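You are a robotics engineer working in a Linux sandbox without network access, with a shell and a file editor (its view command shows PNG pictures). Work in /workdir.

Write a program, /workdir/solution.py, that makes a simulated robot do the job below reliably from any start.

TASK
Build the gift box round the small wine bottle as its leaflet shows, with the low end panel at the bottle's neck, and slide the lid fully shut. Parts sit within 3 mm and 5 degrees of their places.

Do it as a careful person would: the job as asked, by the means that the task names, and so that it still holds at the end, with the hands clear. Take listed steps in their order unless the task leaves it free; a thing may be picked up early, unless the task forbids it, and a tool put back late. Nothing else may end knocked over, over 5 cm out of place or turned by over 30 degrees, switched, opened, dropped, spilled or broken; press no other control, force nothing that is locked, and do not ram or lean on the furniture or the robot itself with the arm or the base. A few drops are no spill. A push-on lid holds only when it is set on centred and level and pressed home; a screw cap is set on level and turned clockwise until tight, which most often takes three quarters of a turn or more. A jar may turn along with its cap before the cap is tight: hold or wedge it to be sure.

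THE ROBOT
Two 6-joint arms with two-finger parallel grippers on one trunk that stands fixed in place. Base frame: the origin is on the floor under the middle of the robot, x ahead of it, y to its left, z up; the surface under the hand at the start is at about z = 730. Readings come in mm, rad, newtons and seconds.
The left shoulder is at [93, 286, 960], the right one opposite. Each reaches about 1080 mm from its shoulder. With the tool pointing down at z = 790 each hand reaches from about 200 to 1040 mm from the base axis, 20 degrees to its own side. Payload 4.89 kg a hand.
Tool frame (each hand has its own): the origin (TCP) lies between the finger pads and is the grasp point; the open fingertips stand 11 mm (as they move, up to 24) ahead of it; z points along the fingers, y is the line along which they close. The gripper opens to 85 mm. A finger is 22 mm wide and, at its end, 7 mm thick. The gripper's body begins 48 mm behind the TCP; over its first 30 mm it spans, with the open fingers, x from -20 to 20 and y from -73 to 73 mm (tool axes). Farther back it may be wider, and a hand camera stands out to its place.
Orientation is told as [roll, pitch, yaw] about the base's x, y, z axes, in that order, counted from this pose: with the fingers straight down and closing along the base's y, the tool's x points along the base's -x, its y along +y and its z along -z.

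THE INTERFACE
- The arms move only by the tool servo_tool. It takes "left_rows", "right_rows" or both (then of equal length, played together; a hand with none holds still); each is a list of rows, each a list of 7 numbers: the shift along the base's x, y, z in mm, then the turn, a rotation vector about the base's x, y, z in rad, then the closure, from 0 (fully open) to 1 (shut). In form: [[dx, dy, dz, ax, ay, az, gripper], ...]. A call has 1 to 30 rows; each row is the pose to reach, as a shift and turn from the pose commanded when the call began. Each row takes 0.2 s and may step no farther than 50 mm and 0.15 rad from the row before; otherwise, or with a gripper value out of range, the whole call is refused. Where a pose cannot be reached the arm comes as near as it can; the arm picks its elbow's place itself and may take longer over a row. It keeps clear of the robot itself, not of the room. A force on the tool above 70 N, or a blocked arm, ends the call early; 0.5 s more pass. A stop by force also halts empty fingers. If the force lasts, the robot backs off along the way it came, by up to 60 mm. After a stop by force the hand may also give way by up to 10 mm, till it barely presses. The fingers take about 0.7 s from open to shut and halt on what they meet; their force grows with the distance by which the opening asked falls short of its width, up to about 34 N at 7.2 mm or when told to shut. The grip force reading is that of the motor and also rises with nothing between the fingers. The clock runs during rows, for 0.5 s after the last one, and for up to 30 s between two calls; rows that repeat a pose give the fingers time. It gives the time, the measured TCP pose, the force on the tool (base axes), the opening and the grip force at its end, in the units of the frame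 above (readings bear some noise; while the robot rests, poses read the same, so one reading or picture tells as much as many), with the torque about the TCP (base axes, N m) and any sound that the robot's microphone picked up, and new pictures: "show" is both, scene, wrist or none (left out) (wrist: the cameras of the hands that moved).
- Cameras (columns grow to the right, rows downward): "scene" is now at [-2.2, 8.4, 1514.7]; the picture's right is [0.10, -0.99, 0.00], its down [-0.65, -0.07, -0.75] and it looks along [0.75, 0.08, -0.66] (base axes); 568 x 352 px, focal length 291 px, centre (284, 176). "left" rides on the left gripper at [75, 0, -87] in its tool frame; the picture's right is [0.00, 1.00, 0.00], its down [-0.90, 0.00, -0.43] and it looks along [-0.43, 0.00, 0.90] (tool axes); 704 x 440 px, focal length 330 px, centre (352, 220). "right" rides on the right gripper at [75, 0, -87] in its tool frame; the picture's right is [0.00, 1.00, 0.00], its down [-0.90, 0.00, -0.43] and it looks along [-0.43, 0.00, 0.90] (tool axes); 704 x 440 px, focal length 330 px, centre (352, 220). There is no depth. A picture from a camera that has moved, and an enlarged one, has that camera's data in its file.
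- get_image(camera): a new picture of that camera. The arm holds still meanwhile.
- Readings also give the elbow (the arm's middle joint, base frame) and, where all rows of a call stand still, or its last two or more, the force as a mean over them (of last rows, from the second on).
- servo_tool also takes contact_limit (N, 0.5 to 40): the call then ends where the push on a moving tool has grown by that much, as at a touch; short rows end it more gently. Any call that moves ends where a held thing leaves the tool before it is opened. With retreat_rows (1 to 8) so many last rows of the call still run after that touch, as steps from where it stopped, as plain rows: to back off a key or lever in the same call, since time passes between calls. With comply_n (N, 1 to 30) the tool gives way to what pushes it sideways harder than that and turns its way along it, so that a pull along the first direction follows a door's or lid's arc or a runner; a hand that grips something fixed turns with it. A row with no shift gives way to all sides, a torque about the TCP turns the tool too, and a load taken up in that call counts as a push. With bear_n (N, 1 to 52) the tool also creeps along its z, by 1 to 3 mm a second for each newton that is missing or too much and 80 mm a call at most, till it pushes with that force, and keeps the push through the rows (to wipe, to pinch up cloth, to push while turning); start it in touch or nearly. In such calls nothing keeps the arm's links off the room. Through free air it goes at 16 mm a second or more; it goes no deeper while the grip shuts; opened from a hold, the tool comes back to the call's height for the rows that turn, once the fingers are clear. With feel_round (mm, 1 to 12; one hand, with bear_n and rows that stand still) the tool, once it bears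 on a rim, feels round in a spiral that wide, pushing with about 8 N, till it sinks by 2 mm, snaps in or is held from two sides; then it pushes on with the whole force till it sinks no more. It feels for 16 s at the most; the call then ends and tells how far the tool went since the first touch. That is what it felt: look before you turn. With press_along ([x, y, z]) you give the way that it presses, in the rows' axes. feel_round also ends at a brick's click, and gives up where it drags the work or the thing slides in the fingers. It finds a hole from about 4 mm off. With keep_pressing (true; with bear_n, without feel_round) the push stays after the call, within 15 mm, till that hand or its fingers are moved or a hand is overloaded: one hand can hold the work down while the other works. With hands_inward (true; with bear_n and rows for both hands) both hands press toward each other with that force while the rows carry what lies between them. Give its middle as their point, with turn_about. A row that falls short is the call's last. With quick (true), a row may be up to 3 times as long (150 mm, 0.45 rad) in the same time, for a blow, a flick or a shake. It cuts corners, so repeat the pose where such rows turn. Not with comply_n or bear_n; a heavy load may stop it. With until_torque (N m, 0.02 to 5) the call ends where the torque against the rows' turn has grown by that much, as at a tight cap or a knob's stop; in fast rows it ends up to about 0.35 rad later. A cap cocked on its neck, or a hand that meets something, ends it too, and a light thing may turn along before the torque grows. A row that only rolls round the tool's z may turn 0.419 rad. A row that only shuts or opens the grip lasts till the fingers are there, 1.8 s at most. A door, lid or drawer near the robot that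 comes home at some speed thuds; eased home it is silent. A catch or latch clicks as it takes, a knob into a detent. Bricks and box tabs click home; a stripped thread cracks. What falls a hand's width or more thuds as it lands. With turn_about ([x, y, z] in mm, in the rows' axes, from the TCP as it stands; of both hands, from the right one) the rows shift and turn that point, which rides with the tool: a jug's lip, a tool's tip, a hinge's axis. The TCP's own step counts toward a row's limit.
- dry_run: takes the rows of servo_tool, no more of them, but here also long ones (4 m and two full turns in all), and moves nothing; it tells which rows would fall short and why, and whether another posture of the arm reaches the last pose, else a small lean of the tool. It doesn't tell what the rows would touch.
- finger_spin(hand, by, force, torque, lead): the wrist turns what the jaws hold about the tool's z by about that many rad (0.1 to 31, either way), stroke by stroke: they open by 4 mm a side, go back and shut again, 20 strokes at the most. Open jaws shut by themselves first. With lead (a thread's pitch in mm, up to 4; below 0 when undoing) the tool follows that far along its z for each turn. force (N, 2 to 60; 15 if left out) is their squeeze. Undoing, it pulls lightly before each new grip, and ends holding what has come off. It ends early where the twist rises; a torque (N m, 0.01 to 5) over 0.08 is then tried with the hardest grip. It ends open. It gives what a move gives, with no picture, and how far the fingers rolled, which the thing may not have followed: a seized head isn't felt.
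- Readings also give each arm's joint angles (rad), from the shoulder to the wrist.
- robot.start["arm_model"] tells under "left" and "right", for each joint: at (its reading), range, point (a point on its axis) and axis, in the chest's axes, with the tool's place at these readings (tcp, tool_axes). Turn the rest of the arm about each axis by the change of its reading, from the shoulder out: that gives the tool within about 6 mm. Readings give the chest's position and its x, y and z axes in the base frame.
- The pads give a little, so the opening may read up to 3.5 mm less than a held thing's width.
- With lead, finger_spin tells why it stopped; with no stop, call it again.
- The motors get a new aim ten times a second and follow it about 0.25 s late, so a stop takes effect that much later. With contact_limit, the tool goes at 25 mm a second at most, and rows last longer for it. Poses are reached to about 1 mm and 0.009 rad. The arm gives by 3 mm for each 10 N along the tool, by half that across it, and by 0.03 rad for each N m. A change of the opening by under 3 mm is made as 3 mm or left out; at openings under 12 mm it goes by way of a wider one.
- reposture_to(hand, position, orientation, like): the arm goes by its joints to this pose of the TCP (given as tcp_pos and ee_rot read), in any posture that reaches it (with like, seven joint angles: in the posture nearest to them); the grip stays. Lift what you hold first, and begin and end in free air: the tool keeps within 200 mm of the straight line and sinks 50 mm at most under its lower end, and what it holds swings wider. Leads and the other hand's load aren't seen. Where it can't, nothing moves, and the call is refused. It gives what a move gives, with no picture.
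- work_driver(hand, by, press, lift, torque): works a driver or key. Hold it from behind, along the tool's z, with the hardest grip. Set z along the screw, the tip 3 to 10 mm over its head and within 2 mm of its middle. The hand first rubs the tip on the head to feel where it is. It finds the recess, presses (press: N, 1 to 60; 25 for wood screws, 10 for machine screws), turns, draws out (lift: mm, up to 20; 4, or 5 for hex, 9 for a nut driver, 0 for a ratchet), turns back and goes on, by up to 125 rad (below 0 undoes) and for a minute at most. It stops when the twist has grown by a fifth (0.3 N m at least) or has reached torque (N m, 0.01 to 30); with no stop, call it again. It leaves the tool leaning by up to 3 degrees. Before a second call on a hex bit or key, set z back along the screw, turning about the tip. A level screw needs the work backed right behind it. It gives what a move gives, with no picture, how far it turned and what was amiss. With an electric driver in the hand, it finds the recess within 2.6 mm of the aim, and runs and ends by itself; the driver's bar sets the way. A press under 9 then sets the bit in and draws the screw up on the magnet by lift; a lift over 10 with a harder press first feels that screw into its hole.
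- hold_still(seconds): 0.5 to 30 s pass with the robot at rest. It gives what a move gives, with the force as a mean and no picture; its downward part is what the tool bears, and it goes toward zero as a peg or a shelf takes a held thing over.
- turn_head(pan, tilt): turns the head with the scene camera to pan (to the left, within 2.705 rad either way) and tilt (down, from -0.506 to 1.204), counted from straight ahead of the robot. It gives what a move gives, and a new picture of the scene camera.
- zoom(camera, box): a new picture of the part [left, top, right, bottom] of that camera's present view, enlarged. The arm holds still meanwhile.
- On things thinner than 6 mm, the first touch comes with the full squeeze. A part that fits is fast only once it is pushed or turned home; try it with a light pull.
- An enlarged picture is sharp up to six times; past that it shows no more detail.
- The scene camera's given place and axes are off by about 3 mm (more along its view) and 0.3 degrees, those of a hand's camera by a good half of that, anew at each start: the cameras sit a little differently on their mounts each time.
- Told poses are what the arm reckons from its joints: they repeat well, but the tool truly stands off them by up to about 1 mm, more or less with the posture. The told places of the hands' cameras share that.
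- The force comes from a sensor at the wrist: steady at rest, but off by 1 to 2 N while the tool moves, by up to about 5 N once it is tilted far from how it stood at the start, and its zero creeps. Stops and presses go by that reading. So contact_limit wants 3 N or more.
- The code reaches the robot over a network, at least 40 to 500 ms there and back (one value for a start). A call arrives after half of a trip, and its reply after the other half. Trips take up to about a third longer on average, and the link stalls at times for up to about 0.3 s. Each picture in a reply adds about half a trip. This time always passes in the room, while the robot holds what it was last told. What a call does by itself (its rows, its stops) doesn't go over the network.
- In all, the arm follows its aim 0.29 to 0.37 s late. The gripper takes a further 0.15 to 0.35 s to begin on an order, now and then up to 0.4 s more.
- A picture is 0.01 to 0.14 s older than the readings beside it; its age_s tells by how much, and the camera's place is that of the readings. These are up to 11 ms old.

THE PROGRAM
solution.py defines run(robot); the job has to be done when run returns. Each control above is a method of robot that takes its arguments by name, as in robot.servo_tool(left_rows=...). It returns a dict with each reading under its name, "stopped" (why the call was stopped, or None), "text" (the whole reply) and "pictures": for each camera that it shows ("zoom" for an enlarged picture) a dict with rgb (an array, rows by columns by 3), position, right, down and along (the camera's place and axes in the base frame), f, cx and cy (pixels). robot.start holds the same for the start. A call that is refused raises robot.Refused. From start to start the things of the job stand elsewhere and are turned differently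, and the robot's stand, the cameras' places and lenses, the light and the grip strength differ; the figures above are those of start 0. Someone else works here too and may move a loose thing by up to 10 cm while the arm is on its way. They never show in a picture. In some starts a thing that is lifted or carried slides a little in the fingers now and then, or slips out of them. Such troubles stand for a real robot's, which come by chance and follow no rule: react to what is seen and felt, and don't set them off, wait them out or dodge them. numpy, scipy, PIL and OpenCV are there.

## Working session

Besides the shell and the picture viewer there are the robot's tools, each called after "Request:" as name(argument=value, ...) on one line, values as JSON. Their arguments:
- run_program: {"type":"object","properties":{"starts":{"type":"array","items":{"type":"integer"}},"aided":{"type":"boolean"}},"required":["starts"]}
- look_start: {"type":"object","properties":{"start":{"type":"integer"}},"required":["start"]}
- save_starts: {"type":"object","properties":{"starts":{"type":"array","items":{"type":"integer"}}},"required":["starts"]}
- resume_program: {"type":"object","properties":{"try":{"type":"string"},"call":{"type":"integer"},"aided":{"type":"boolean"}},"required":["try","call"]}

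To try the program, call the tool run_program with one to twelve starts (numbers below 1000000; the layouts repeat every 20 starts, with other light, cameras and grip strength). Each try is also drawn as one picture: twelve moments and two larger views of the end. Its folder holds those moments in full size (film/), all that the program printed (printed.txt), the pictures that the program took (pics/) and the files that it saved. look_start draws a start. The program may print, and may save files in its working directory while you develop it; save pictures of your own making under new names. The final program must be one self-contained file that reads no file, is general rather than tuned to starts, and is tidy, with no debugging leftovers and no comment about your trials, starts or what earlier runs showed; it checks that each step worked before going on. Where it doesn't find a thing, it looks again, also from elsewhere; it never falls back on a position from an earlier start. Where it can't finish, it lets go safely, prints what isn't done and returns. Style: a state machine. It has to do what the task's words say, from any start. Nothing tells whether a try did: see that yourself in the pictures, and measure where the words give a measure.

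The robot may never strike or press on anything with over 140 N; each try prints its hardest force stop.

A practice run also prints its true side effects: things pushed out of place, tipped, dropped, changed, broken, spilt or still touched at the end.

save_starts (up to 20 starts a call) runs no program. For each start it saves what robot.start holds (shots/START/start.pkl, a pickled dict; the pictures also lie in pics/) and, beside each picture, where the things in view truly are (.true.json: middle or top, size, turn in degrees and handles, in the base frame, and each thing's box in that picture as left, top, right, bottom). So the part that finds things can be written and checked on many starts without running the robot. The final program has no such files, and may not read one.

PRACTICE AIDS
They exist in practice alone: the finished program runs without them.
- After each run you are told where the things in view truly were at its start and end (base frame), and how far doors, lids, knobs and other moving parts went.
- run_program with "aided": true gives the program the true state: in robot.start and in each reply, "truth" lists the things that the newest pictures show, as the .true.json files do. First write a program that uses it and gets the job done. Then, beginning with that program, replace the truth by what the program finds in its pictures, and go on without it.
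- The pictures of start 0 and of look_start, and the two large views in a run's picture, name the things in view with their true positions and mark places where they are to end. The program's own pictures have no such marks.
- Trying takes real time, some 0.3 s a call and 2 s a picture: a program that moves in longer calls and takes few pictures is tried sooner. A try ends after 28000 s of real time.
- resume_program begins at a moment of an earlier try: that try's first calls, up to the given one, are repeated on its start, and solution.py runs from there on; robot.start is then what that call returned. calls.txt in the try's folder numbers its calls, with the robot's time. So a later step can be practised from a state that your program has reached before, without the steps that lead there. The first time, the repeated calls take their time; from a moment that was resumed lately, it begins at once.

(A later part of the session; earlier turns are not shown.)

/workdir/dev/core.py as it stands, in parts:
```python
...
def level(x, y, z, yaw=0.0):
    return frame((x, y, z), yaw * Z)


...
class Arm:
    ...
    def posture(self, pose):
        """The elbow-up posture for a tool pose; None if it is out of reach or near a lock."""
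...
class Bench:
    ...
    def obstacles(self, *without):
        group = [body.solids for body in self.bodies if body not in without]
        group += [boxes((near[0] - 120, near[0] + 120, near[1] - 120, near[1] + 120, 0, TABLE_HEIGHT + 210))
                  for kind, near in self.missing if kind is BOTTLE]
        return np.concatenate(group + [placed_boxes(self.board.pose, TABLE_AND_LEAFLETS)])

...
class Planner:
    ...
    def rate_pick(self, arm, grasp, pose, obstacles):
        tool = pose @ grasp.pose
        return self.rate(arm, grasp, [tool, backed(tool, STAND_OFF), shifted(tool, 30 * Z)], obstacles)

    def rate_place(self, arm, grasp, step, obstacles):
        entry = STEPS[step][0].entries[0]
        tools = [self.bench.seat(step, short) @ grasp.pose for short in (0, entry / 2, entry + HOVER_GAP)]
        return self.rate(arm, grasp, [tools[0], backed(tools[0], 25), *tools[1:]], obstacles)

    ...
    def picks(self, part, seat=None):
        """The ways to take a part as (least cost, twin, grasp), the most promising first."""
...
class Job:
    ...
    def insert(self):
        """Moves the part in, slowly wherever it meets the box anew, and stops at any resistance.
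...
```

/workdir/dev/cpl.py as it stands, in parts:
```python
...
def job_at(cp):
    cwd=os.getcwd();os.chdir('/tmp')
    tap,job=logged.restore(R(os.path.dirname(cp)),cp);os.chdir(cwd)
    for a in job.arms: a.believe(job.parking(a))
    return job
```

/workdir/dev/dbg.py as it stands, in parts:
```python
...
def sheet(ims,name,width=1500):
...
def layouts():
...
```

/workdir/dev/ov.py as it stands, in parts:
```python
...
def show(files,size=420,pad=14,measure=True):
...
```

```bash
cd /workdir/dev; cat src/g_job.py; cat logged.py; cat brief.py; cat lg.sh; cat ed.py; cat build.sh
```

```text
# ---------------------------------------------------------------------------- the job

SEEN = 0.5
MOST_SETBACKS = 12
LID_NOSE_LAID = 207.0
NUDGES = ((0, 0), (0, 0), (0, 0), (1.5, 0), (-1.5, 0), (0, 1.2), (0, -1.2))


class Job:
    """A state machine: each state is a method that does its work and returns the next state."""

    def __init__(self, robot):
        self.arms = [Arm(robot, 'left'), Arm(robot, 'right')]
        self.cameras = Cameras(robot, self.arms)
        self.bench = self.planner = self.plan = None
        self.calibrated = False
        self.step = 0
        self.short = 0.0
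        self.fumbles, self.in_doubt = 0, False
        self.free_wrench = None
        self.setbacks = [0] * (len(STEPS) + 1)

    def run(self):
        state = self.survey
        while state:
            try:
                state = state()
            except Setback as setback:
                print('Setback:', setback)
                self.setbacks[self.step] += 1
                state = self.recover if self.setbacks[self.step] <= MOST_SETBACKS else self.give_up

    # ------------------------------------------------------------------------ shared moves

    def other(self, arm):
        return self.arms[arm is self.arms[0]]

    def parking(self, arm):
        return level(*(arm.base + (470, arm.side * 230, 110)), arm.side * 25) @ TOOL_DOWN

    def move(self, arm, rows, **options):
        """Runs rows and tells why they stopped, if they did; a lost load is a setback."""
        stopped = arm.follow(rows, **options)
        if arm.load and (stopped or arm.opening < 3):
            arm.set_opening(0)
            if arm.opening < 3:
                part = arm.load
                arm.carry(None)
                self.bench.lose(part)
                raise Setback('the %s has slipped out of the fingers' % part.kind.name)
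        return stopped

    def travel(self, arm, goal):
        rows = self.planner.way(arm, goal)
        if rows is None:
            raise Setback('no way is free for the %s arm' % arm.name)
        stopped = self.move(arm, rows)
        if stopped:
            raise Setback(stopped)

    def park(self, arm):
        if not is_near(arm.pose, self.parking(arm), 5, 5):
            self.travel(arm, self.parking(arm))

    def let_go(self, arm, wider=10):
        """Opens a hand a little and draws it back along its fingers, as far as there is room."""
        arm.carry(None)
        arm.set_opening(arm.opening + wider)
        obstacles = self.bench.obstacles()
        backs = [back for back in (STAND_OFF, 45) if self.planner.gap(arm, backed(arm.pose, back), arm.opening, obstacles) > 0]
        arm.line(backed(arm.pose, max(backs, default=25)), 12.0)

    def set_down(self, arm):
        """Lowers a load onto a free place and lets it go; it has to be looked for afterwards."""
        part, place = arm.load, self.planner.free_place(arm)
        if place is not None:
            self.travel(arm, place)
        drop = part.corners[:, 2].min() - TABLE_HEIGHT + 10
        self.move(arm, between(arm.pose, shifted(arm.pose, -drop * Z), 3.0), contact_limit=5)
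        self.let_go(arm, 20)
        self.bench.lose(part)

    def look_from(self, arm, viewpoints):
        """A hand's picture from the first viewpoint that it can get to, in a list that may be empty."""
        for pose in itertools.islice(viewpoints, 8):
            rows = self.planner.way(arm, pose)
            if rows and not arm.follow(rows):
                return [self.cameras.hand(arm)]
        return []

    def look(self, arm, target, distance, **choices):
        return self.look_from(arm, self.planner.viewpoints(arm, target, distance, **choices))

    def look_at_box(self, arm, closely=False):
        """Pictures of the box and the part at work: from its hand, the head and maybe the other hand."""
        part, helper = self.plan.part, self.other(arm)
        views = [self.cameras.hand(arm), self.cameras.scene(np.concatenate([self.bench.floor.corners, part.corners]))]
        if closely:
            views += self.look_from(helper, self.planner.cross_viewpoints(helper, part, views[0].eye))
            self.park(helper)
        if self.bench.measure_box(views) < SEEN:
            raise Setback('the box is not where it was')
        return views

    def look_over_table(self):
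        corners_of = [[(-200, y - 230, TABLE_TOP), (150, y + 230, 170)] for y in (0, -450, 400)]
        return [self.cameras.scene(placed(self.bench.board.pose, points)) for points in corners_of]

    def find_missing(self, views, least):
        for kind, near in list(self.bench.missing):
            part, confirmed = self.bench.locate(views, kind)
            if confirmed > least:
                self.bench.parts.append(part)
                self.bench.missing = [item for item in self.bench.missing if item[1] is not near]

    # ------------------------------------------------------------------------ states

    def survey(self):
        """Moves the hands aside and finds the kit with the head's camera."""
        for arm in self.arms:
            above = shifted(arm.pose, (self.parking(arm)[2, 3] - arm.pose[2, 3]) * Z)
            arm.follow(between(arm.pose, above) + between(above, self.parking(arm), 45.0))
        for pan, tilt in ((0.0, 0.75), (0.5, 0.75), (-0.5, 0.75), (0.0, 1.1)):
            self.cameras.turn_head(pan, tilt)
            kit = find_kit(self.cameras.overview)
            if kit is not None:
                self.bench = Bench(kit)
                self.planner = Planner(self.bench, self.arms)
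                return self.calibrate
        raise Setback('the kit is not to be seen')

    def calibrate(self):
        """Finds each camera's error on its mount, from pictures of the kit."""
        bench, cameras = self.bench, self.cameras
        overview = self.look_over_table()
        cameras.balance('scene', overview, bench.floor)
        bench.measure_kit(overview, 24.0)
        places = []
        for arm in self.arms:
            middle = bench.board.pose[:3, 3]
            views = self.look(arm, middle, 270)
            views += self.look(arm, middle, 270, yaws=(75, 60)) + self.look(arm, middle, 270, yaws=(-75, -60))
            views += self.look(arm, middle + arm.side * 150 * Y, 340, leans=(15, 30, 45))
            self.park(arm)
            cameras.balance(arm.name, views, bench.floor)
            cameras.mounts[arm.name] = cameras.mounts[arm.name] @ bench.measure_kit(views, 12.0, (3, 3, 4, 0.4, 0.4, 0.4))
            if bench.support(views, bench.floor) < 0.7:
                raise Setback('the floor is not clear in the pictures')
            places.append(bench.board.pose[:3, 3])
        cameras.shifts['left'] = places[1] - places[0]
        cameras.mounts['scene'] = bench.measure_head(overview)
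        self.calibrated = True
        self.find_missing(overview, 0.6)
        return self.choose

    def choose(self):
        """Takes up the first step of the leaflet that isn't done, and plans it."""
        built = {part.step for part in self.bench.parts}
        self.step = min(set(range(len(STEPS) + 1)) - built)
        if self.bench.missing:
            return self.search
        if self.step == len(STEPS):
            return self.finish
        kind = STEPS[self.step][0]
        parts = [part for part in self.bench.parts if part.kind is kind and part.step is None]
        parts = [part for part in parts if clearance(part.solids, self.bench.floor.solids) < 10] or parts
        for make_plan in (self.planner.plan, self.planner.plan_fetch):
            plans = [plan for plan in (make_plan(part, self.step) for part in parts) if plan]
            if plans:
                self.plan = min(plans, key=lambda plan: plan.cost)
                self.park(self.other(self.plan.arm))
                return self.approach
        raise Setback('no grasp suits the %s' % kind.name)

    def search(self):
        """Looks for a missing part, first with the head, then with the hands from above."""
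        kind, near = self.bench.missing[0]
        count = len(self.bench.missing)
        for arm in self.arms:
            self.park(arm)
        self.find_missing([self.cameras.scene(near * (1, 1, 0) + [(-150, -150, 730), (150, 150, 900)])], 0.6)
        spots = placed(self.bench.board.pose, list(itertools.product((-110, 100), range(-500, 501, 200), (0,))))
        for spot in sorted(spots, key=lambda spot: np.linalg.norm(spot - near)):
            if len(self.bench.missing) < count:
                return self.choose
            arm = min(self.arms, key=lambda arm: np.linalg.norm(arm.base - spot))
            self.park(self.other(arm))
            self.find_missing(self.look(arm, spot, 330), 0.6)
        raise Setback('the %s is not to be found' % kind.name)

    def approach(self):
        """Brings the open hand before the part and looks where exactly it is now."""
        plan, arm, part = self.plan, self.plan.arm, self.plan.part
        part.pose = expected = part.pose @ level(0, 0, 0, plan.twin)
        arm.asked = plan.opening
        self.travel(arm, backed(part.pose @ plan.grasp.pose, STAND_OFF))
        views = [self.cameras.hand(arm), self.cameras.scene(part.corners)]
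        if self.other(arm).load:
            self.bench.measure_offered(views, part)
        elif self.bench.measure_loose(views, part) < SEEN:
            part.pose = expected
            self.bench.lose(part)
            raise Setback('the %s is not where it was' % part.kind.name)
        elif not is_near(expected, part.pose, 8, 8):
            raise Setback('the %s has been moved' % part.kind.name)
        return self.grip

    def grip(self):
        """Feels its way to the part, shuts the fingers and checks their opening."""
        plan, arm, part = self.plan, self.plan.arm, self.plan.part
        tool = part.pose @ plan.grasp.pose
        far, near = backed(tool, 45), backed(tool, 6)
        arm.follow(between(arm.pose, far, 10.0) + between(far, near, 5.0) + between(near, tool, 2.0), contact_limit=8)
        if is_near(arm.pose, tool, 3, 3):
            arm.set_opening(0)
        if arm.asked or abs(arm.opening + 0.7 - plan.grasp.width) > 3:
            self.let_go(arm, plan.opening - arm.opening)
            raise Setback('the fingers have missed the %s' % part.kind.name)
        arm.carry(part)
        self.fumbles, self.in_doubt, self.free_wrench = 0, False, arm.wrench
        if self.other(arm).load:
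            return self.take_over
        if self.bench.is_engaged(part, self.step):
            self.short = self.bench.shortfall(part, self.step)
            return self.insert
        return self.lift

    def lift(self):
        """Draws the part straight up, till it is clear of its neighbours."""
        arm = self.plan.arm
        obstacles, load = self.planner.surroundings(arm)
        above = shifted(arm.pose, 30 * Z)
        for _ in range(8):
            if self.planner.gap(arm, above, arm.opening, obstacles, load) < WAY_GAP and arm.posture(shifted(above, 10 * Z)):
                above = shifted(above, 10 * Z)
        if self.move(arm, between(arm.pose, above, 5.0), contact_limit=15):
            self.let_go(arm)
            raise Setback('the %s does not come free' % self.plan.part.kind.name)
        return self.carry if self.plan.direct else self.offer

    def offer(self):
        """Holds the part out to the other hand, which can take it as the box needs."""
        arm, part = self.plan.arm, self.plan.part
        for _ in range(3):
            meeting = self.planner.plan_meeting(part, self.step, arm, inverse(arm.hold), round(arm.opening))
            if meeting is None:
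                raise Setback('the hands cannot pass the %s' % part.kind.name)
            self.travel(arm, meeting[0])
            believed = part.pose
            self.bench.measure_held([self.cameras.hand(arm), self.cameras.scene(part.corners)], arm)
            if is_near(believed, part.pose, 2.5, 5):
                self.plan = meeting[1]
                return self.approach
        raise Setback('the %s keeps sliding' % part.kind.name)

    def take_over(self):
        giver = self.other(self.plan.arm)
        self.let_go(giver, 14)
        self.park(giver)
        return self.carry

    def carry(self):
        """Brings the part to a short way before where it enters the box."""
        arm = self.plan.arm
        self.short = self.plan.part.kind.entries[0] + HOVER_GAP
        self.travel(arm, self.bench.seat(self.step, self.short) @ inverse(arm.hold))
        return self.align

    def align(self):
        """Measures the box and the part in the fingers, and lines the one up with the other.

        Once the part has slid or stuck, the other hand looks on from aside; if it sticks again
        and again, the aim is nudged to one side after the other.
        """
        arm, part = self.plan.arm, self.plan.part
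        for _ in range(3):
            hold, outside = arm.hold, self.short > part.kind.entries[0]
            if self.bench.measure_held(self.look_at_box(arm, self.in_doubt and outside), arm) < SEEN - 0.1:
                raise Setback('the %s is not clear in the pictures' % part.kind.name)
            slipped = not is_near(hold, arm.hold, 2.5, 1.8)
            if slipped and not outside:
                raise Setback('the %s has caught and moved in the fingers' % part.kind.name)
            across = unit(np.cross(self.bench.way_out(self.step), arm.pose[:3, 0]))
            nudge = np.dot(NUDGES[self.fumbles], [np.cross(across, self.bench.way_out(self.step)), across])
            goal = shifted(self.bench.seat(self.step, self.short), nudge) @ inverse(arm.hold)
            lined_up = is_near(arm.pose, goal, 4, 2.5) and (self.in_doubt or not slipped)
            self.in_doubt |= slipped
            if outside:
                self.free_wrench = arm.wrench
            goal = arm.eased(goal, self.free_wrench)
            stopped = self.move(arm, between(arm.pose, goal, 5.0), contact_limit=6)
            if lined_up and not stopped:
                return self.lay_nose if self.short > LID_NOSE_LAID else self.insert
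        raise Setback('the %s does not line up with the box' % part.kind.name)

    def lay_nose(self):
        """Brings the lid in high and lays its nose on the low end panel, level with the rails."""
        arm = self.plan.arm
        raised = shifted(arm.pose, 4.5 * Z)
        over = shifted(raised, (LID_NOSE_LAID - self.short) * self.bench.way_out(self.step))
        if self.move(arm, between(arm.pose, raised) + between(raised, over, 2.0), contact_limit=4):
            raise Setback('the lid does not pass between the posts')
        self.move(arm, between(over, shifted(over, -6.5 * Z), 2.0), contact_limit=4)
        self.short = LID_NOSE_LAID
        return self.insert

    def insert(self):
        """Moves the part in, slowly wherever it meets the box anew, and stops at any resistance.

        A chamfer that has stopped a part has also guided it, so the push is tried again as long
        as it gains. Not so where a panel enters, which would turn in the fingers, or with the
        lid, which would shove the box.
        """
        arm, part = self.plan.arm, self.plan.part
        end = max((pause for pause in part.kind.pauses if pause < self.short - 4), default=-0.6)
        limit, pushes = (4.5, 1) if part.kind is LID or end > 0 else (7, 4)
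        self.short = max(self.short, 0)
        for _ in range(pushes):
            shorts = [self.short]
            while shorts[-1] > end:
                ahead = min(abs(shorts[-1] - entry) for entry in (*part.kind.entries, 0))
                shorts.append(max(end, shorts[-1] - np.clip(ahead / 2, 0.8, 5)))
            rows = [shifted(arm.pose, (short - self.short) * self.bench.way_out(self.step)) for short in shorts[1:]]
            stopped = self.move(arm, rows, contact_limit=limit)
            self.short = self.bench.shortfall(part, self.step)
            if not stopped or self.short < 1.2 or self.short > shorts[0] - 0.6:
                break
        if self.short < 3:
            return self.release
        if stopped:
            raise Setback('the %s sticks %.0f mm before its seat' % (part.kind.name, self.short))
        return self.align

    def release(self):
        self.let_go(self.plan.arm, 20 if self.plan.part.kind is BOTTLE else 10)
        return self.inspect

    def inspect(self):
        """Checks that the part sits at its seat."""
        part = self.plan.part
        views = self.look_at_box(self.plan.arm)
        part.pose = seat = self.bench.seat(self.step)
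        if self.bench.measure_seated(views, part) < SEEN - 0.1:
            self.bench.lose(part)
            raise Setback('the %s has not stayed in the box' % part.kind.name)
        if np.linalg.norm(part.middle - placed(seat, part.shape.middle)) > 2.4 or apart(part.pose, seat)[1] > 4:
            raise Setback('the %s does not sit right' % part.kind.name)
        part.step, part.pose = self.step, seat
        return self.choose

    def recover(self):
        """Goes on from a setback. A held part is tried again a few times, then set down."""
        if not self.calibrated:
            return self.survey
        holders = [arm for arm in self.arms if arm.load]
        if not holders:
            return self.choose
        arm, part = holders[0], holders[0].load
        self.plan.arm = arm
        self.fumbles, self.in_doubt = self.fumbles + 1, True
        short, hover = self.bench.shortfall(part, self.step), part.kind.entries[0] + HOVER_GAP
        at_box = short < hover + 5 and is_near(part.pose, self.bench.seat(self.step, short), 10, 10)
        again = self.fumbles < len(NUDGES) and self.planner.can_place(arm, self.step)
        if at_box:
            self.short = min(hover, short + HOVER_GAP) if again else hover
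            back = shifted(arm.pose, (self.short - short) * self.bench.way_out(self.step))
            self.move(arm, between(arm.pose, back, 5.0), contact_limit=12)
        self.park(self.other(arm))
        if again:
            return self.align if at_box else self.carry
        if self.fumbles < len(NUDGES):
            return self.offer
        self.set_down(arm)
        return self.choose

    def give_up(self):
        """Sets down what is held, clears the hands away and tells what is left to do."""
        for arm in self.arms if self.calibrated else ():
            with contextlib.suppress(Setback):
                if arm.load:
                    self.set_down(arm)
                self.park(arm)
        built = {part.step for part in self.bench.parts} if self.calibrated else ()
        print('Not built in:', ', '.join(kind.name for step, (kind, _) in enumerate(STEPS) if step not in built))

    def finish(self):
        for arm in self.arms:
            self.park(arm)
        print('The gift box is built and its lid is shut.')


def run(robot):
    Job(robot).run()
"""dev only: logs states and measurements, saves overlays and checkpoints"""
import sys,pickle,time,os,copy; sys.path.insert(0,'/workdir/dev')
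import core
from dbg import *
np.set_printoptions(precision=1,suppress=True,linewidth=200)
LOG=[];N=[0]
def log(*a):
    with open('log.txt','a') as f: print(*a,file=f)
class Tap:
    def __init__(s,r): s.r=r;s.start=r.start;s.Refused=r.Refused;s.n=0;s.t=0;s.truth=None
    def __getattr__(s,k):
        f=getattr(s.r,k)
        def g(**kw):
            out=f(**kw);s.n+=1;s.t=out.get('t',s.t)
            if out.get('truth'): s.truth=out['truth']
            if out.get('stopped') or 'heard' in out['text'] or 'out of reach' in out['text']:
                log('   !',s.n,str(out.get('stopped'))[:120],[l[:80] for l in out['text'].split('\n') if 'heard' in l or 'reach' in l])
            if 'contact_limit' in kw:
                a='left' if 'left_rows' in kw else 'right';log('     f',np.array(out[a+'_tcp_pos']),np.array(out[a+'_ft_force']),np.array(out[a+'_wrist_torque'])*100)
            return out
        return g
def keep(tag,views,bodies,bench):
    N[0]+=1
    ims=[]
    for v in views:
        c=around(v,bodies[:1],25);sc=min(3,max(1,420/max(c[2]-c[0],c[3]-c[1],1)))
        ims.append(overlay(v,bodies,bench.bodies,sc,c,1.5))
    try: sheet(ims,f'm{N[0]:03d}_{tag}.jpg',sum(i.shape[1]+4 for i in ims))
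    except Exception as e: log('sheet',e)
def dump(tag,views,args,bench):
    vs=[]
    for v in views:
        w=copy.copy(v);w.image=cv2.imencode('.png',np.clip(v.image+.5,0,255).astype(np.uint8))[1];vs.append(w)
    B=[(b.kind.name if hasattr(b,'kind') else None,b.pose,getattr(b,'step',None)) for b in bench.bodies]
    pickle.dump((vs,B,args),open(f'm{N[0]+1:03d}_{tag}.pkl','wb'))
def wrap(name,pick):
    f=getattr(Bench,name)
    def g(self,views,*a,**k):
        if getattr(self,'quiet',0): return f(self,views,*a,**k)
        body=pick(self,*a);before=body.pose;mid=body.middle
        dump(name[8:],views,(self.bodies.index(body) if body in self.bodies else None,a[0].pose if name=='measure_held' else None),self) if name!='measure_box' else None
        t=time.time();r=f(self,views,*a,**k)
        sup=[round(float(self.support([v],body)),2) for v in views]
        if name!='measure_box': keep(name[8:],views,[body]+[b for b in self.box if b is not body],self)
        log('  ',N[0],name[8:],'d',body.middle-mid,turn_between(before,body.pose),'sup',sup,round(r,2) if np.isscalar(r) else vec(r)*[1,1,1,10,10,10] if r is not None else '','at',body.middle,f'{time.time()-t:.1f}s')
        if name=='measure_seated': log('   built',[(p.step,round(float(self.support(views,p)),1),sum(map(len,traces_of(views,[p],self.bodies)))) for p in self.box[1:]])
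        return r
    setattr(Bench,name,g)
for n,p in (('measure_kit',lambda s,*a:s.floor),('measure_head',lambda s,*a:s.floor),('measure_box',lambda s:s.floor),('measure_loose',lambda s,p,*a:p),('measure_seated',lambda s,p:p),('measure_offered',lambda s,p:p),('measure_held',lambda s,a:a.load)): wrap(n,p)
_loc=Bench.locate
def locate(self,views,kind,*a):
    dump('locate',views,kind.name,self)
    self.quiet=1;t=time.time();r=_loc(self,views,kind,*a);self.quiet=0
    if r[0]: keep('locate',views,[r[0]],self)
    else: N[0]+=1
    log('  ',N[0],'locate',kind.name,r[0] and (r[0].middle,r[0].pose[:3,2],heading(r[0].pose[:3,0]).round()),round(r[1],2),f'{time.time()-t:.1f}s');return r
Bench.locate=locate
STATES='survey calibrate choose search approach grip lift offer take_over carry align insert release inspect recover finish review give_up lay_nose'.split()
KINDS={k.name:k for k,_ in STEPS}
def save(job,n):
    b,c=job.bench,job.cameras;o=copy.copy(c.overview);o.image=None
    pickle.dump(dict(board=b.board.pose,floor=b.floor.pose,parts=[(p.kind.name,p.pose,p.step) for p in b.parts],missing=[(k.name,x) for k,x in b.missing],
        mounts=c.mounts,shifts=c.shifts,gains=c.gains,overview=o,arms=[(a.bias,a.asked) for a in job.arms]),open(f'cp{n}.pkl','wb'))
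def restore(robot,path):
    d=pickle.load(open(path,'rb'))
    run=os.path.dirname(path);st=pickle.load(open(run+'/start.pkl','rb'));now=robot.start
    tap=Tap(robot);tap.start={**st,**{k:v for k,v in now.items() if k!='pictures'}};job=Job(tap)
    b=job.bench=Bench(d['board']);b.floor.pose=d['floor'];b.parts=[];job.planner=Planner(b,job.arms)
    for n,p,s in d['parts']: q=Part(KINDS[n],p);q.step=s;b.parts.append(q)
    b.missing=[(KINDS[n],x) for n,x in d['missing']];c=job.cameras
    c.mounts,c.shifts,c.gains,c.overview=d['mounts'],d['shifts'],d['gains'],d['overview']
    for a,(bias,asked) in zip(job.arms,d['arms']): a.bias=bias;a.asked=asked;a.read(tap.start)
    job.survey=job.choose;job.calibrated=True;tap.n=int(path.split('/cp')[1][:-4])
    pickle.dump(st,open('start.pkl','wb'))
    return tap,job
def run(robot,stop=None,cp=None):
    if cp: tap,job=restore(robot,cp)
    else:
        tap=Tap(robot);job=Job(tap);pickle.dump(dict(robot.start),open('start.pkl','wb'))
    t0=time.time()
    def w(n):
        f=getattr(job,n)
        def g():
            if stop and stop(job,n): return None
            log(f'{n} step {job.step} call {tap.n} t {tap.t:.0f} real {time.time()-t0:.0f}')
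            if n=='choose': save(job,tap.n)
            try: r=f()
            except Setback as e: log('  SETBACK',e);raise
            if n=='choose' and r and r.__name__=='approach':
                p=job.plan;log('   plan',p.part.kind.name,p.arm.name,'cost',round(p.cost,1),p.grasp.pose[:3,3],p.grasp.pose[:3,2],'w',p.grasp.width,p.opening,p.direct)
            if n=='insert': log('   short',round(job.short,1))
            if n=='grip': log('   opening',job.plan.arm.opening)
            if n=='inspect': pass
            return r
        g.__name__=n;setattr(job,n,g)
    for n in STATES:
        if hasattr(job,n): w(n)
    job.run();print('setbacks',job.setbacks,'real',round(time.time()-t0))
import sys,re,glob,numpy as np
for a in sys.argv[1:]:
  for d in sorted(glob.glob('/workdir/runs/'+a+'*')):
    print('==',d.split('/')[-1]);st=''
    for l in open(d+'/log.txt'):
        l=l.rstrip()
        if not l.startswith(' '): st=' '.join(l.split()[:5:2]);continue
        m=re.match(r'\s+(\d+) (\w+) d \[(.*?)\] \[(.*?)\] sup (\[.*?\]) (\S*)',l)
        if m:
            k=m.group(2);dd=np.array(m.group(3).split(),float);r=np.array(m.group(4).split(),float)
            if k in('kit','head'):
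                if min(eval(m.group(5))[:1])<.85: print(' ',st,l[:120])
                continue
            if np.linalg.norm(dd)>(1.7 if k=='seated' else 2.5) or np.linalg.norm(r)>2 or float(m.group(6))<.7: print(' ',st,re.sub(r'\s+',' ',l)[:125])
        elif 'SETBACK' in l or l.startswith('   !'): print(' ',st,re.sub(r'\s+',' ',l)[:95])
        elif 'locate' in l:
            print(' ',st,re.sub(r'\s+',' ',l.replace('array','').replace('np.float64',''))[:120])
        elif 'plan' in l and (float(l.split('cost')[1].split()[0])>4 or 'False' in l): print(' ',st,re.sub(r'\s+',' ',l))
    print('  end',st)
#!/bin/bash
# lg.sh run step
awk -v s=$2 '/^[a-z]/{on=($3==s && $1!="choose")} on' /workdir/runs/$1/log.txt | sed -e 's/(\(left\|right\) hand): the force.*//' -e 's/ real .*//' -e 's/ [0-9.]*s$//' -e 's/  */ /g' | cut -c1-130
def sub(f,a,b,n=1):
    f='/workdir/dev/src/'+[x for x in __import__('os').listdir('/workdir/dev/src') if x.startswith(f+'_')][0] if len(f)==1 else f
    s=open(f).read(); assert s.count(a)>=1,(f,a); open(f,'w').write(s.replace(a,b) if n==0 else s.replace(a,b,n))
#!/bin/bash
cat /workdir/dev/src/[a-z]_*.py > /workdir/dev/core.py
```

```bash
cd /workdir/dev; cat cpl.py; cat /tmp/p1.py; cat replay.py; cat dbg.py; cat ov.py; ls ../runs | tail -30
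```

```text
from replay import *
import logged,time
class R:
    Refused=Exception
    def __init__(s,run): s.start=pickle.load(open(run+'/start.pkl','rb'))
def job_at(cp):
    cwd=os.getcwd();os.chdir('/tmp')
    tap,job=logged.restore(R(os.path.dirname(cp)),cp);os.chdir(cwd)
    for a in job.arms: a.believe(job.parking(a))
    return job
import sys; sys.path.insert(0,'/workdir/dev')
from cpl import *
job=job_at('/workdir/runs/019_start0/cp94.pkl');b=job.bench;P=job.planner
part=[p for p in b.parts if p.kind is FOOT_CRADLE][0]
obs=b.obstacles(part);arm=job.arms[0];R=[]
for least,twin,g in P.picks(part):
    tool=part.pose@level(0,0,0,twin)@g.pose
    if arm.posture(tool) is None: continue
    gs=[P.gap(arm,t,w,obs) for w in (g.width,g.width+10) for t in (tool,backed(tool,65),shifted(tool,30*Z))]
    hs=[clearance(placed_boxes(tool,hand_solids(g.width+10)),o) for o in [x.solids for x in b.bodies if x is not part]+[placed_boxes(b.board.pose,TABLE_AND_LEAFLETS)]]
    R.append((min(gs[:5]),least,twin,g.pose[:3,3],tool[:3,2],tool[:3,0],g.width,np.array(gs),np.argmin(hs),round(min(hs),1)))
R.sort(key=lambda r:-r[0])
for r in R[:12]: print(round(r[1],1),*r[2:])
print([(i,getattr(x,'kind',None) and x.kind.name) for i,x in enumerate(y for y in b.bodies if y is not part)])
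from dbg import *
import pickle,glob
np.set_printoptions(precision=1,suppress=True,linewidth=200)
KINDS={k.name:k for k,_ in STEPS}
import os,functools,core
@functools.lru_cache(2)
def thumbs(d):
    fs=sorted(glob.glob(d+'/pics/*.png'));return fs,[cv2.resize(cv2.imread(f,0),(32,20),interpolation=cv2.INTER_AREA).astype(float) for f in fs]
def reblur(path,w):
    old=cv2.imdecode(w.image,1).astype(np.float32)
    fs,T=thumbs(os.path.dirname(path));t=cv2.resize(cv2.cvtColor(old,cv2.COLOR_RGB2GRAY),(32,20),interpolation=cv2.INTER_AREA)
    e=[np.std(x/x.mean()-t/t.mean()) for x in T];raw=cv2.imread(fs[np.argmin(e)])[:,:,::-1].astype(np.float32)
    g=np.median(old/np.maximum(cv2.GaussianBlur(raw,(0,0),.8),1),(0,1))
    return View(dict(rgb=raw,f=1,cx=0,cy=0),None,g,None).image
def load(path):
    vs,B,args=pickle.load(open(path,'rb'))
    views=[]
    for w in vs:
        v=View.__new__(View);v.__dict__.update({k:x for k,x in w.__dict__.items() if k in('pose','size','focal','centre','robot_solids')});v.image=reblur(path,w);views.append(v)
    bench=Bench(B[0][1]);bench.floor.pose=B[2][1];bench.parts=[];bench.missing=[]
    for n,p,s in B[3:]:
        q=Part(KINDS[n],p);q.step=s;bench.parts.append(q)
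    return views,bench,args
class FakeArm:
    def __init__(s,pose,part): s.pose=pose;s.load=part;s.hold=inverse(pose)@part.pose
    def carry(s,p): s.hold=inverse(s.pose)@p.pose
def facepts(body,eye,m=2.0):
    P=[]
    for b in body.solids:
        for k in range(3):
            for s in (-1,1):
                n=s*b[k];c=b[3]+n*b[4,k]
                if unit(eye-c)@n<0.2: continue
                i,j=[a for a in range(3) if a!=k]
                if min(b[4,i],b[4,j])<m: continue
                for u in np.linspace(-1,1,5):
                    for v in np.linspace(-1,1,5):
                        P.append((c+u*(b[4,i]-m)*b[i]+v*(b[4,j]-m)*b[j],abs(n[2])>.7))
    return P
import cv2,numpy as np
from core import *
def overlay(view,bodies,scenery,scale=2,crop=None,gain=1.0):
    im=np.clip(view.image*gain,0,255).astype(np.uint8)[:,:,::-1]
    im=cv2.resize(im,None,fx=scale,fy=scale,interpolation=cv2.INTER_CUBIC)
    for t in traces_of([view],bodies,scenery) if bodies else []:
        t.match(2);m=t.misses()
        for p,s,e in zip(t.pixels,t.strength,m):
            c=(0,255,0) if s>0 and abs(e)<1.3 else (0,0,255)
            q=((p+0.5)*scale-0.5).round().astype(int)
            cv2.circle(im,tuple(map(int,q)),1 if scale>=1.5 else 0,c,-1)
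    if crop is not None:
        x0,y0,x1,y1=(np.array(crop)*scale).astype(int);im=im[max(y0,0):y1,max(x0,0):x1]
    return im
def around(view,bodies,pad=15):
    px=view.project(np.concatenate([b.corners for b in bodies]))
    return [*np.clip(px.min(0)-pad,0,view.size),*np.clip(px.max(0)+pad,0,view.size)]
def sheet(ims,name,width=1500):
    rows=[];row=[];w=0
    for im in ims:
        if im.size==0: continue
        if im.shape[1]>width: im=cv2.resize(im,None,fx=width/im.shape[1],fy=width/im.shape[1],interpolation=cv2.INTER_AREA)[:,:width]
        if w+im.shape[1]>width: rows.append(row);row=[];w=0
        row.append(im);w+=im.shape[1]+4
    rows.append(row)
    H=sum(max(i.shape[0] for i in r)+4 for r in rows)
    M=np.zeros((H,width,3),np.uint8);y=0
    for r in rows:
        x=0
        for i in r: M[y:y+i.shape[0],x:x+i.shape[1]]=i;x+=i.shape[1]+4
        y+=max(i.shape[0] for i in r)+4
    cv2.imwrite(name,M)
def vec(pose): return np.r_[pose[:3,3],Rotation.from_matrix(pose[:3,:3]).as_rotvec(degrees=True)]
def layouts():
    import re
    L={};s=None
    for line in open('/workdir/tab.txt'):
        if line.startswith('---'): s=int(line.split()[1]);L[s]={};continue
        m=re.match(r'\s+([a-z ]+?)\s+\[(.*?)\] \[(.*?)\] (\S+) (\S+)',line)
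        if m: L[s][m.group(1)]=(np.array(eval(m.group(2))),float(m.group(4)),float(m.group(5)))
    for s in L: L[s]['K']=L[s]['small sliding lid'][0]+[20,286,-13]
    return L
class FakeRobot:
    def __init__(s,n):
        import pickle
        s.start=pickle.load(open(f'/workdir/shots/{n}/start.pkl','rb'))
import sys
from replay import *
def show(files,size=420,pad=14,measure=True):
    ims=[]
    for f in files:
        f=glob.glob('/workdir/runs/%s/m%03d_*.pkl'%(f.split('/')[0],int(f.split('/')[1])))[0]
        views,b,args=load(f);part=b.bodies[args[0]]
        if not measure: pass
        elif 'held' in f: b.measure_held(views,FakeArm(args[1],part))
        elif 'seated' in f: b.measure_seated(views,part)
        elif 'offered' in f: b.measure_offered(views,part)
        else: b.measure_loose(views,part)
        print(f[-26:],part.middle,[round(b.support([v],part),2) for v in views])
        for v in views:
            c=around(v,[part],pad);sc=min(6,size/max(c[2]-c[0],c[3]-c[1],1))
            ims.append(overlay(v,[part]+[x for x in b.box if x is not part],b.bodies,sc,c,1.8))
    sheet(ims,'/tmp/a.png',1500)
if __name__=='__main__': show(sys.argv[1:])
006_start1
007_start1
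008_start13
009_start13
010_start13
011_start15
011_start2
012_start2
013_start1
014_start1
015_start5
016_start5
017_start5
018_start5
019_start0
019_start13
019_start2
019_start7
020_start1
021_start20
021_start21
021_start23
021_start24
021_start26
021_start28
021_start29
021_start30
022_start26
023_start26
024_start26
```

```bash
cd /workdir/dev; ./lg.sh 021_start29 6 | head -40; cat ../runs/021_start20/log.txt | tail -30 | cut -c1-160; ls ../runs/021_start20 | head -80
```

```text
approach step 6 call 135 t 272
 27 loose d [-7.1 -4. 0. ] [-0.1 -0.2 -0.1] sup [0.18, 0.0] 0.18 at [ 875.3 -425.2 829.8]
 SETBACK the bottle is not where it was
recover step 6 call 138 t 280
search step 6 call 138 t 280
 28 locate bottle (array([ 883. , -421.6, 829.9]), array([-0., -0., 1.]), np.float64(8.0)) 0.86
approach step 6 call 140 t 286
 29 loose d [-12.3 8.7 -0. ] [0. 0.2 0. ] sup [0.3, 0.0] 0.28 at [ 870.8 -412.8 829.9]
 SETBACK the bottle is not where it was
recover step 6 call 143 t 294
search step 6 call 143 t 294
 30 locate bottle (array([ 883.1, -421.4, 829.8]), array([-0., -0., 1.]), np.float64(5.0)) 0.89
approach step 6 call 145 t 300
 31 loose d [-14.6 -5.2 -0. ] [ 0. 0.1 -0. ] sup [0.38, 0.0] 0.38 at [ 868.5 -426.5 829.8]
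 SETBACK the bottle is not where it was
recover step 6 call 148 t 307
search step 6 call 148 t 307
 32 locate bottle (array([ 882.9, -421.5, 829.9]), array([-0., -0., 1.]), np.float64(8.0)) 0.87
approach step 6 call 150 t 314
 33 loose d [-13.2 6.6 0. ] [0. 0. 0.] sup [0.22, 0.0] 0.21 at [ 869.7 -414.9 829.9]
 SETBACK the bottle is not where it was
recover step 6 call 153 t 321
search step 6 call 153 t 321
 34 locate bottle (array([ 883.1, -421.4, 829.9]), array([-0., -0., 1.]), np.float64(9.0)) 0.83
approach step 6 call 155 t 328
 35 loose d [-12.6 7.7 -0. ] [0.1 0.3 0.2] sup [0.23, 0.0] 0.22 at [ 870.5 -413.7 829.8]
 SETBACK the bottle is not where it was
recover step 6 call 158 t 335
search step 6 call 158 t 335
 36 locate bottle (array([ 882.8, -421.6, 829.9]), array([-0., -0., 1.]), np.float64(7.0)) 0.84
approach step 6 call 160 t 342
 37 loose d [-13.4 6.1 0. ] [ 0.2 0.2 -0. ] sup [0.27, 0.0] 0.25 at [ 869.4 -415.5 829.9]
 SETBACK the bottle is not where it was
recover step 6 call 163 t 349
search step 6 call 163 t 349
 38 locate bottle (array([ 882.9, -421.5, 829.9]), array([-0., -0., 1.]), np.float64(8.0)) 0.86
approach step 6 call 165 t 355
 39 loose d [-12.6 8.1 -0. ] [0.1 0.3 0.3] sup [0.31, 0.0] 0.29 at [ 870.3 -413.4 829.8]
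 SETBACK the bottle is not where it was
recover step 6 call 168 t 362
recover step 4 call 101 t 262 real 191
choose step 4 call 101 t 262 real 191
  SETBACK no grasp suits the foot cradle
recover step 4 call 101 t 262 real 192
choose step 4 call 101 t 262 real 192
  SETBACK no grasp suits the foot cradle
recover step 4 call 101 t 262 real 193
choose step 4 call 101 t 262 real 193
  SETBACK no grasp suits the foot cradle
recover step 4 call 101 t 262 real 194
choose step 4 call 101 t 262 real 194
  SETBACK no grasp suits the foot cradle
recover step 4 call 101 t 262 real 195
choose step 4 call 101 t 262 real 195
  SETBACK no grasp suits the foot cradle
recover step 4 call 101 t 262 real 196
choose step 4 call 101 t 262 real 196
  SETBACK no grasp suits the foot cradle
recover step 4 call 101 t 262 real 196
choose step 4 call 101 t 262 real 196
  SETBACK no grasp suits the foot cradle
recover step 4 call 101 t 262 real 197
choose step 4 call 101 t 262 real 197
  SETBACK no grasp suits the foot cradle
recover step 4 call 101 t 262 real 198
choose step 4 call 101 t 262 real 198
  SETBACK no grasp suits the foot cradle
recover step 4 call 101 t 262 real 199
choose step 4 call 101 t 262 real 199
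  SETBACK no grasp suits the foot cradle
calls.txt
cp101.pkl
cp24.pkl
cp39.pkl
cp69.pkl
cp85.pkl
film
film.png
log.txt
m001_kit.jpg
m001_kit.pkl
m002_kit.jpg
m002_kit.pkl
m003_kit.jpg
m003_kit.pkl
m004_head.jpg
m004_head.pkl
m005_locate.jpg
m005_locate.pkl
m006_locate.jpg
m006_locate.pkl
m007_loose.jpg
m007_loose.pkl
m008_held.jpg
m008_held.pkl
m009_seated.jpg
m009_seated.pkl
m010_loose.jpg
m010_loose.pkl
m011_held.jpg
m011_held.pkl
m012_held.jpg
m012_held.pkl
m013_held.jpg
m013_held.pkl
m014_seated.jpg
m014_seated.pkl
m015_loose.jpg
m015_loose.pkl
m016_held.jpg
m016_held.pkl
m017_seated.jpg
m017_seated.pkl
m018_loose.jpg
m018_loose.pkl
m019_held.jpg
m019_held.pkl
m020_seated.jpg
m020_seated.pkl
pics
printed.txt
solution.py
start.pkl
```

```bash
cd /workdir/dev; python ov.py 021_start29/27 021_start29/29; python -c "
from ov import *
show(['021_start29/27'],measure=False)
import shutil;shutil.copy('/tmp/a.png','/tmp/b.png')"; cat > /tmp/p2.py <<'E'
import sys; sys.path.insert(0,'/workdir/dev')
from cpl import *
job=job_at('/workdir/runs/021_start20/cp101.pkl');b=job.bench;P=job.planner
part=[p for p in b.parts if p.kind is FOOT_CRADLE][0]
print(vec(part.pose),vec(b.floor.pose))
obs=b.obstacles(part);arm=job.arms[0];R=[]
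for least,twin,g in P.picks(part):
    c,o=P.rate_pick(arm,g,part.pose@level(0,0,0,twin),obs)
    if c<np.inf:
        tool=part.pose@level(0,0,0,twin)@g.pose
        print(round(least,1),twin,g.pose[:3,3],g.pose[:3,2],g.width,round(c,1),o,tool[:3,2],round(arm.posture(tool).spare_reach),P.rate_place(arm,g,4,obs)[0])
E
python /tmp/p2.py | head -40
```

```text
021_start29/m027_loose.pkl [ 875.3 -425.1  829.9] [np.float64(0.2), 0.0]
021_start29/m029_loose.pkl [ 870.8 -412.8  829.9] [np.float64(0.3), np.float64(0.0)]
021_start29/m027_loose.pkl [ 882.5 -421.1  829.8] [np.float64(0.14), 0.0]
[1010.2  348.7  732.4   40.4 -102.1 -102.1] [834.3 120.  754.6   0.1   0.    0.3]
```

View /tmp/b.png

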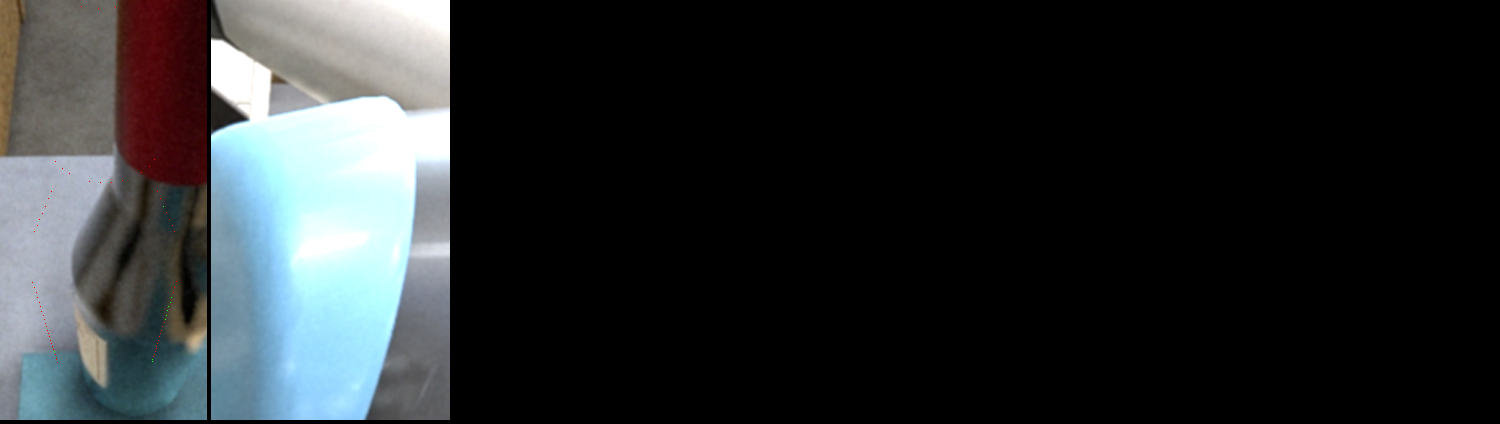

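```bash
cd /workdir/dev; python -c "
from dbg import *
L=layouts()
for s in range(20):
    print(s,L[s]['K'],[(k,v[0].tolist(),v[1],v[2]) for k,v in L[s].items() if k!='K' and ('bottle' in k or 'foot' in k)])
"; head -24 ../runs/021_start29/log.txt | cut -c1-170;  head -12 ../runs/021_start20/log.txt | cut -c1-170; python -c "
import cv2
from dbg import *
sheet([cv2.imread(f) for f in ['../runs/021_start29/m005_locate.jpg','../runs/021_start29/m028_locate.jpg','../runs/021_start20/m006_locate.jpg']],'/tmp/a.png',1500)"
```

```text
0 [835. 120. 756.] [('bottle foot cradle', [952.0, 361.0, 756.0], 122.0, 0.0), ('bottle neck cradle', [720.0, 356.0, 766.0], -90.0, 0.0), ('small wine bottle', [927.0, -319.0, 840.0], -20.0, 0.0)]
1 [735. 120. 756.] [('bottle foot cradle', [548.0, 511.0, 744.0], 97.0, 0.0), ('bottle neck cradle', [620.0, 356.0, 766.0], -90.0, 0.0), ('small wine bottle', [808.0, -300.0, 840.0], 78.0, 0.0)]
2 [685.  70. 756.] [('bottle foot cradle', [538.0, 462.0, 756.0], -80.0, 0.0), ('bottle neck cradle', [570.0, 306.0, 766.0], -90.0, 0.0), ('small wine bottle', [711.0, -505.0, 756.0], -177.0, 90.0)]
3 [735. 120. 756.] [('bottle foot cradle', [568.0, 161.0, 756.0], -30.0, 0.0), ('bottle neck cradle', [620.0, 356.0, 766.0], -90.0, 0.0), ('small wine bottle', [804.0, -204.0, 840.0], -6.0, 0.0)]
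4 [785.  20. 756.] [('bottle foot cradle', [629.0, 113.0, 756.0], -58.0, 0.0), ('bottle neck cradle', [670.0, 256.0, 766.0], -90.0, 0.0), ('small wine bottle', [860.0, -361.0, 840.0], 89.0, 0.0)]
5 [685.  20. 756.] [('bottle foot cradle', [495.0, 433.0, 734.0], 78.0, 90.0), ('bottle neck cradle', [570.0, 256.0, 766.0], -90.0, 0.0), ('small wine bottle', [682.0, -549.0, 756.0], 0.0, 90.0)]
6 [785. -80. 756.] [('bottle foot cradle', [622.0, 377.0, 734.0], 19.0, 90.0), ('bottle neck cradle', [670.0, 156.0, 766.0], -90.0, 0.0), ('small wine bottle', [877.0, -497.0, 840.0], -54.0, 0.0)]
7 [885.  70. 756.] [('bottle foot cradle', [996.0, 333.0, 756.0], -104.0, 0.0), ('bottle neck cradle', [770.0, 306.0, 766.0], -90.0, 0.0), ('small wine bottle', [993.0, -322.0, 840.0], -164.0, 0.0)]
8 [785.  70. 756.] [('bottle foot cradle', [621.0, 230.0, 756.0], -111.0, 0.0), ('bottle neck cradle', [670.0, 306.0, 766.0], -90.0, 0.0), ('small wine bottle', [878.0, -346.0, 840.0], -146.0, 0.0)]
9 [785.  20. 756.] [('bottle foot cradle', [642.0, 177.0, 756.0], -40.0, 0.0), ('bottle neck cradle', [670.0, 256.0, 766.0], -90.0, 0.0), ('small wine bottle', [866.0, -411.0, 840.0], 67.0, 0.0)]
10 [885.  20. 756.] [('bottle foot cradle', [736.0, 369.0, 756.0], 103.0, 0.0), ('bottle neck cradle', [770.0, 256.0, 766.0], -90.0, 0.0), ('small wine bottle', [980.0, -318.0, 840.0], -179.0, 0.0)]
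11 [685.  70. 756.] [('bottle foot cradle', [570.0, 545.0, 734.0], 165.0, 90.0), ('bottle neck cradle', [570.0, 306.0, 766.0], -90.0, 0.0), ('small wine bottle', [770.0, -367.0, 840.0], -90.0, 0.0)]
12 [835.  70. 756.] [('bottle foot cradle', [687.0, 450.0, 756.0], -80.0, 0.0), ('bottle neck cradle', [720.0, 306.0, 766.0], -90.0, 0.0), ('small wine bottle', [941.0, -294.0, 840.0], 45.0, 0.0)]
13 [685. -30. 756.] [('bottle foot cradle', [532.0, 102.0, 756.0], 36.0, 0.0), ('bottle neck cradle', [570.0, 206.0, 766.0], -90.0, 0.0), ('small wine bottle', [776.0, -595.0, 756.0], 179.0, 90.0)]
14 [785. -80. 756.] [('bottle foot cradle', [597.0, 222.0, 744.0], 84.0, 0.0), ('bottle neck cradle', [670.0, 156.0, 766.0], -90.0, 0.0), ('small wine bottle', [880.0, -420.0, 840.0], -5.0, 0.0)]
15 [685. -30. 756.] [('bottle foot cradle', [793.0, 262.0, 756.0], -73.0, 0.0), ('bottle neck cradle', [570.0, 206.0, 766.0], -90.0, 0.0), ('small wine bottle', [754.0, -378.0, 840.0], 95.0, 0.0)]
16 [735. -80. 756.] [('bottle foot cradle', [840.0, 68.0, 756.0], 86.0, 0.0), ('bottle neck cradle', [620.0, 156.0, 766.0], -90.0, 0.0), ('small wine bottle', [835.0, -459.0, 840.0], -132.0, 0.0)]
17 [785. -30. 756.] [('bottle foot cradle', [658.0, 17.0, 756.0], -163.0, 0.0), ('bottle neck cradle', [670.0, 206.0, 766.0], -90.0, 0.0), ('small wine bottle', [852.0, -597.0, 756.0], -179.0, 90.0)]
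18 [785. -80. 756.] [('bottle foot cradle', [594.0, 94.0, 734.0], 80.0, 90.0), ('bottle neck cradle', [670.0, 156.0, 766.0], -90.0, 0.0), ('small wine bottle', [823.0, -657.0, 756.0], 180.0, 90.0)]
19 [785. -30. 756.] [('bottle foot cradle', [582.0, 336.0, 734.0], 121.0, 90.0), ('bottle neck cradle', [670.0, 206.0, 766.0], -90.0, 0.0), ('small wine bottle', [805.0, -609.0, 756.0], 179.0, 90.0)]
survey step 0 call 0 t 0 real 0
calibrate step 0 call 3 t 8 real 5
   1 kit d [0.5 2.1 0.6] [ 0.  -0.  -0.1] sup [1.0, 0.0, 1.0]  at [780.5  22.1 749.6] 0.1s
   2 kit d [ 5.  -1.8  0.5] [-0.   0.   0.2] sup [1.0, 1.0, 0.99, 1.0] [-1.   1.1 -3.4  2.   0.1  0.9] at [785.5  20.3 750.1] 0.6s
   3 kit d [ 0.6 -1.6  0.7] [-0.  -0.  -0.4] sup [1.0, 0.99, 0.99, 0.99] [ 0.2 -0.9  0.9 -1.6 -0.3  2.7] at [786.1  18.7 750.8] 0.5s
   4 head d [0. 0. 0.] [0. 0. 0.] sup [1.0, 0.0, 1.0] [-2.  -2.9  7.1  0.7  3.1  0.7] at [786.1  18.7 750.8] 1.1s
   5 locate bottle (array([ 882.5, -421.1,  829.8]), array([-0., -0.,  1.]), np.float64(9.0)) 0.93 0.4s
   6 locate foot cradle (array([644.1, 176.4, 757.3]), array([ 0., -0.,  1.]), np.float64(140.0)) 0.98 0.8s
choose step 0 call 24 t 52 real 34
   plan corner post left cost 1.7 [ 0.   0.  72.9] [ 0. -0. -1.] w 18.0 38.0 True
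approach step 0 call 24 t 52 real 36
   7 loose d [ 0.7 -0.4 -0.3] [ 0.1 -0.2 -0.5] sup [0.95, 0.83] 0.88 at [ 655.7 -196.   791.8] 0.1s
grip step 0 call 28 t 64 real 41
     f [ 654.4 -195.6  829.8] [ 0.2  0.5 -0.4] [-9.  2.  0.]
   opening 18.3
lift step 0 call 30 t 70 real 44
     f [ 654.4 -195.6  860.1] [ 0.3  0.  -0.8] [1. 5. 1.]
carry step 0 call 31 t 72 real 46
align step 0 call 32 t 79 real 52
   7 box d [-0.2 -0.1  0.5] [ 0.1 -0.   0.2] sup [0.86, 1.0] 0.96 at [786.   18.6 751.4] 0.1s
   8 held d [ 0.4 -0.3  0.4] [-0.3  0.1 -0.1] sup [0.78, 0.83] 0.81 at [839.3 124.8 822. ] 0.1s
     f [836.6 127.7 860.1] [-0.4 -0.3 -0.8] [ 6. -6.  0.]
insert step 0 call 35 t 80 real 54
     f [836.5 127.8 830.1] [-0.5 -0.2 -1.3] [ 5. -7.  0.]
survey step 0 call 0 t 0 real 0
calibrate step 0 call 3 t 8 real 4
   1 kit d [ 2.  -2.1 -3.7] [ 0.   0.  -0.2] sup [0.98, 0.0, 1.0]  at [832.  122.9 745.3] 0.1s
   2 kit d [ 1.4 -3.9  2. ] [0.  0.  0.1] sup [0.94, 1.0, 0.98, 1.0] [-0.9 -0.2 -3.1  1.3  0.3  1.4] at [833.3 119.  747.3] 0.3s
   3 kit d [1.2 1.2 0.2] [-0. -0. -0.] sup [1.0, 1.0, 1.0, 0.99] [-0.3 -1.4 -1.5 -0.2  1.3  0.5] at [834.6 120.2 747.4] 0.5s
   4 head d [0. 0. 0.] [0. 0. 0.] sup [1.0, 0.0, 1.0] [-0.8 -0.9  1.9  1.2  2.1 -1.8] at [834.6 120.2 747.4] 0.8s
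   5 locate bottle (array([ 944.7, -324.9,  826.4]), array([-0., -0.,  1.]), np.float64(-2.0)) 0.9 0.6s
   6 locate foot cradle (array([1001. ,  358.5,  732.4]), array([-0.7,  0.7, -0. ]), np.float64(-137.0)) 0.62 1.7s
choose step 0 call 24 t 65 real 41
   plan corner post left cost 1.0 [ 0.   0.  72.9] [ 0. -0. -1.] w 18.0 38.0 True
approach step 0 call 24 t 65 real 43
   7 loose d [ 0.2 -0.1 -0.1] [ 0.1 -0.   0. ] sup [0.94, 0.87] 0.91 at [704.6 -94.7 788.6] 0.1s
```

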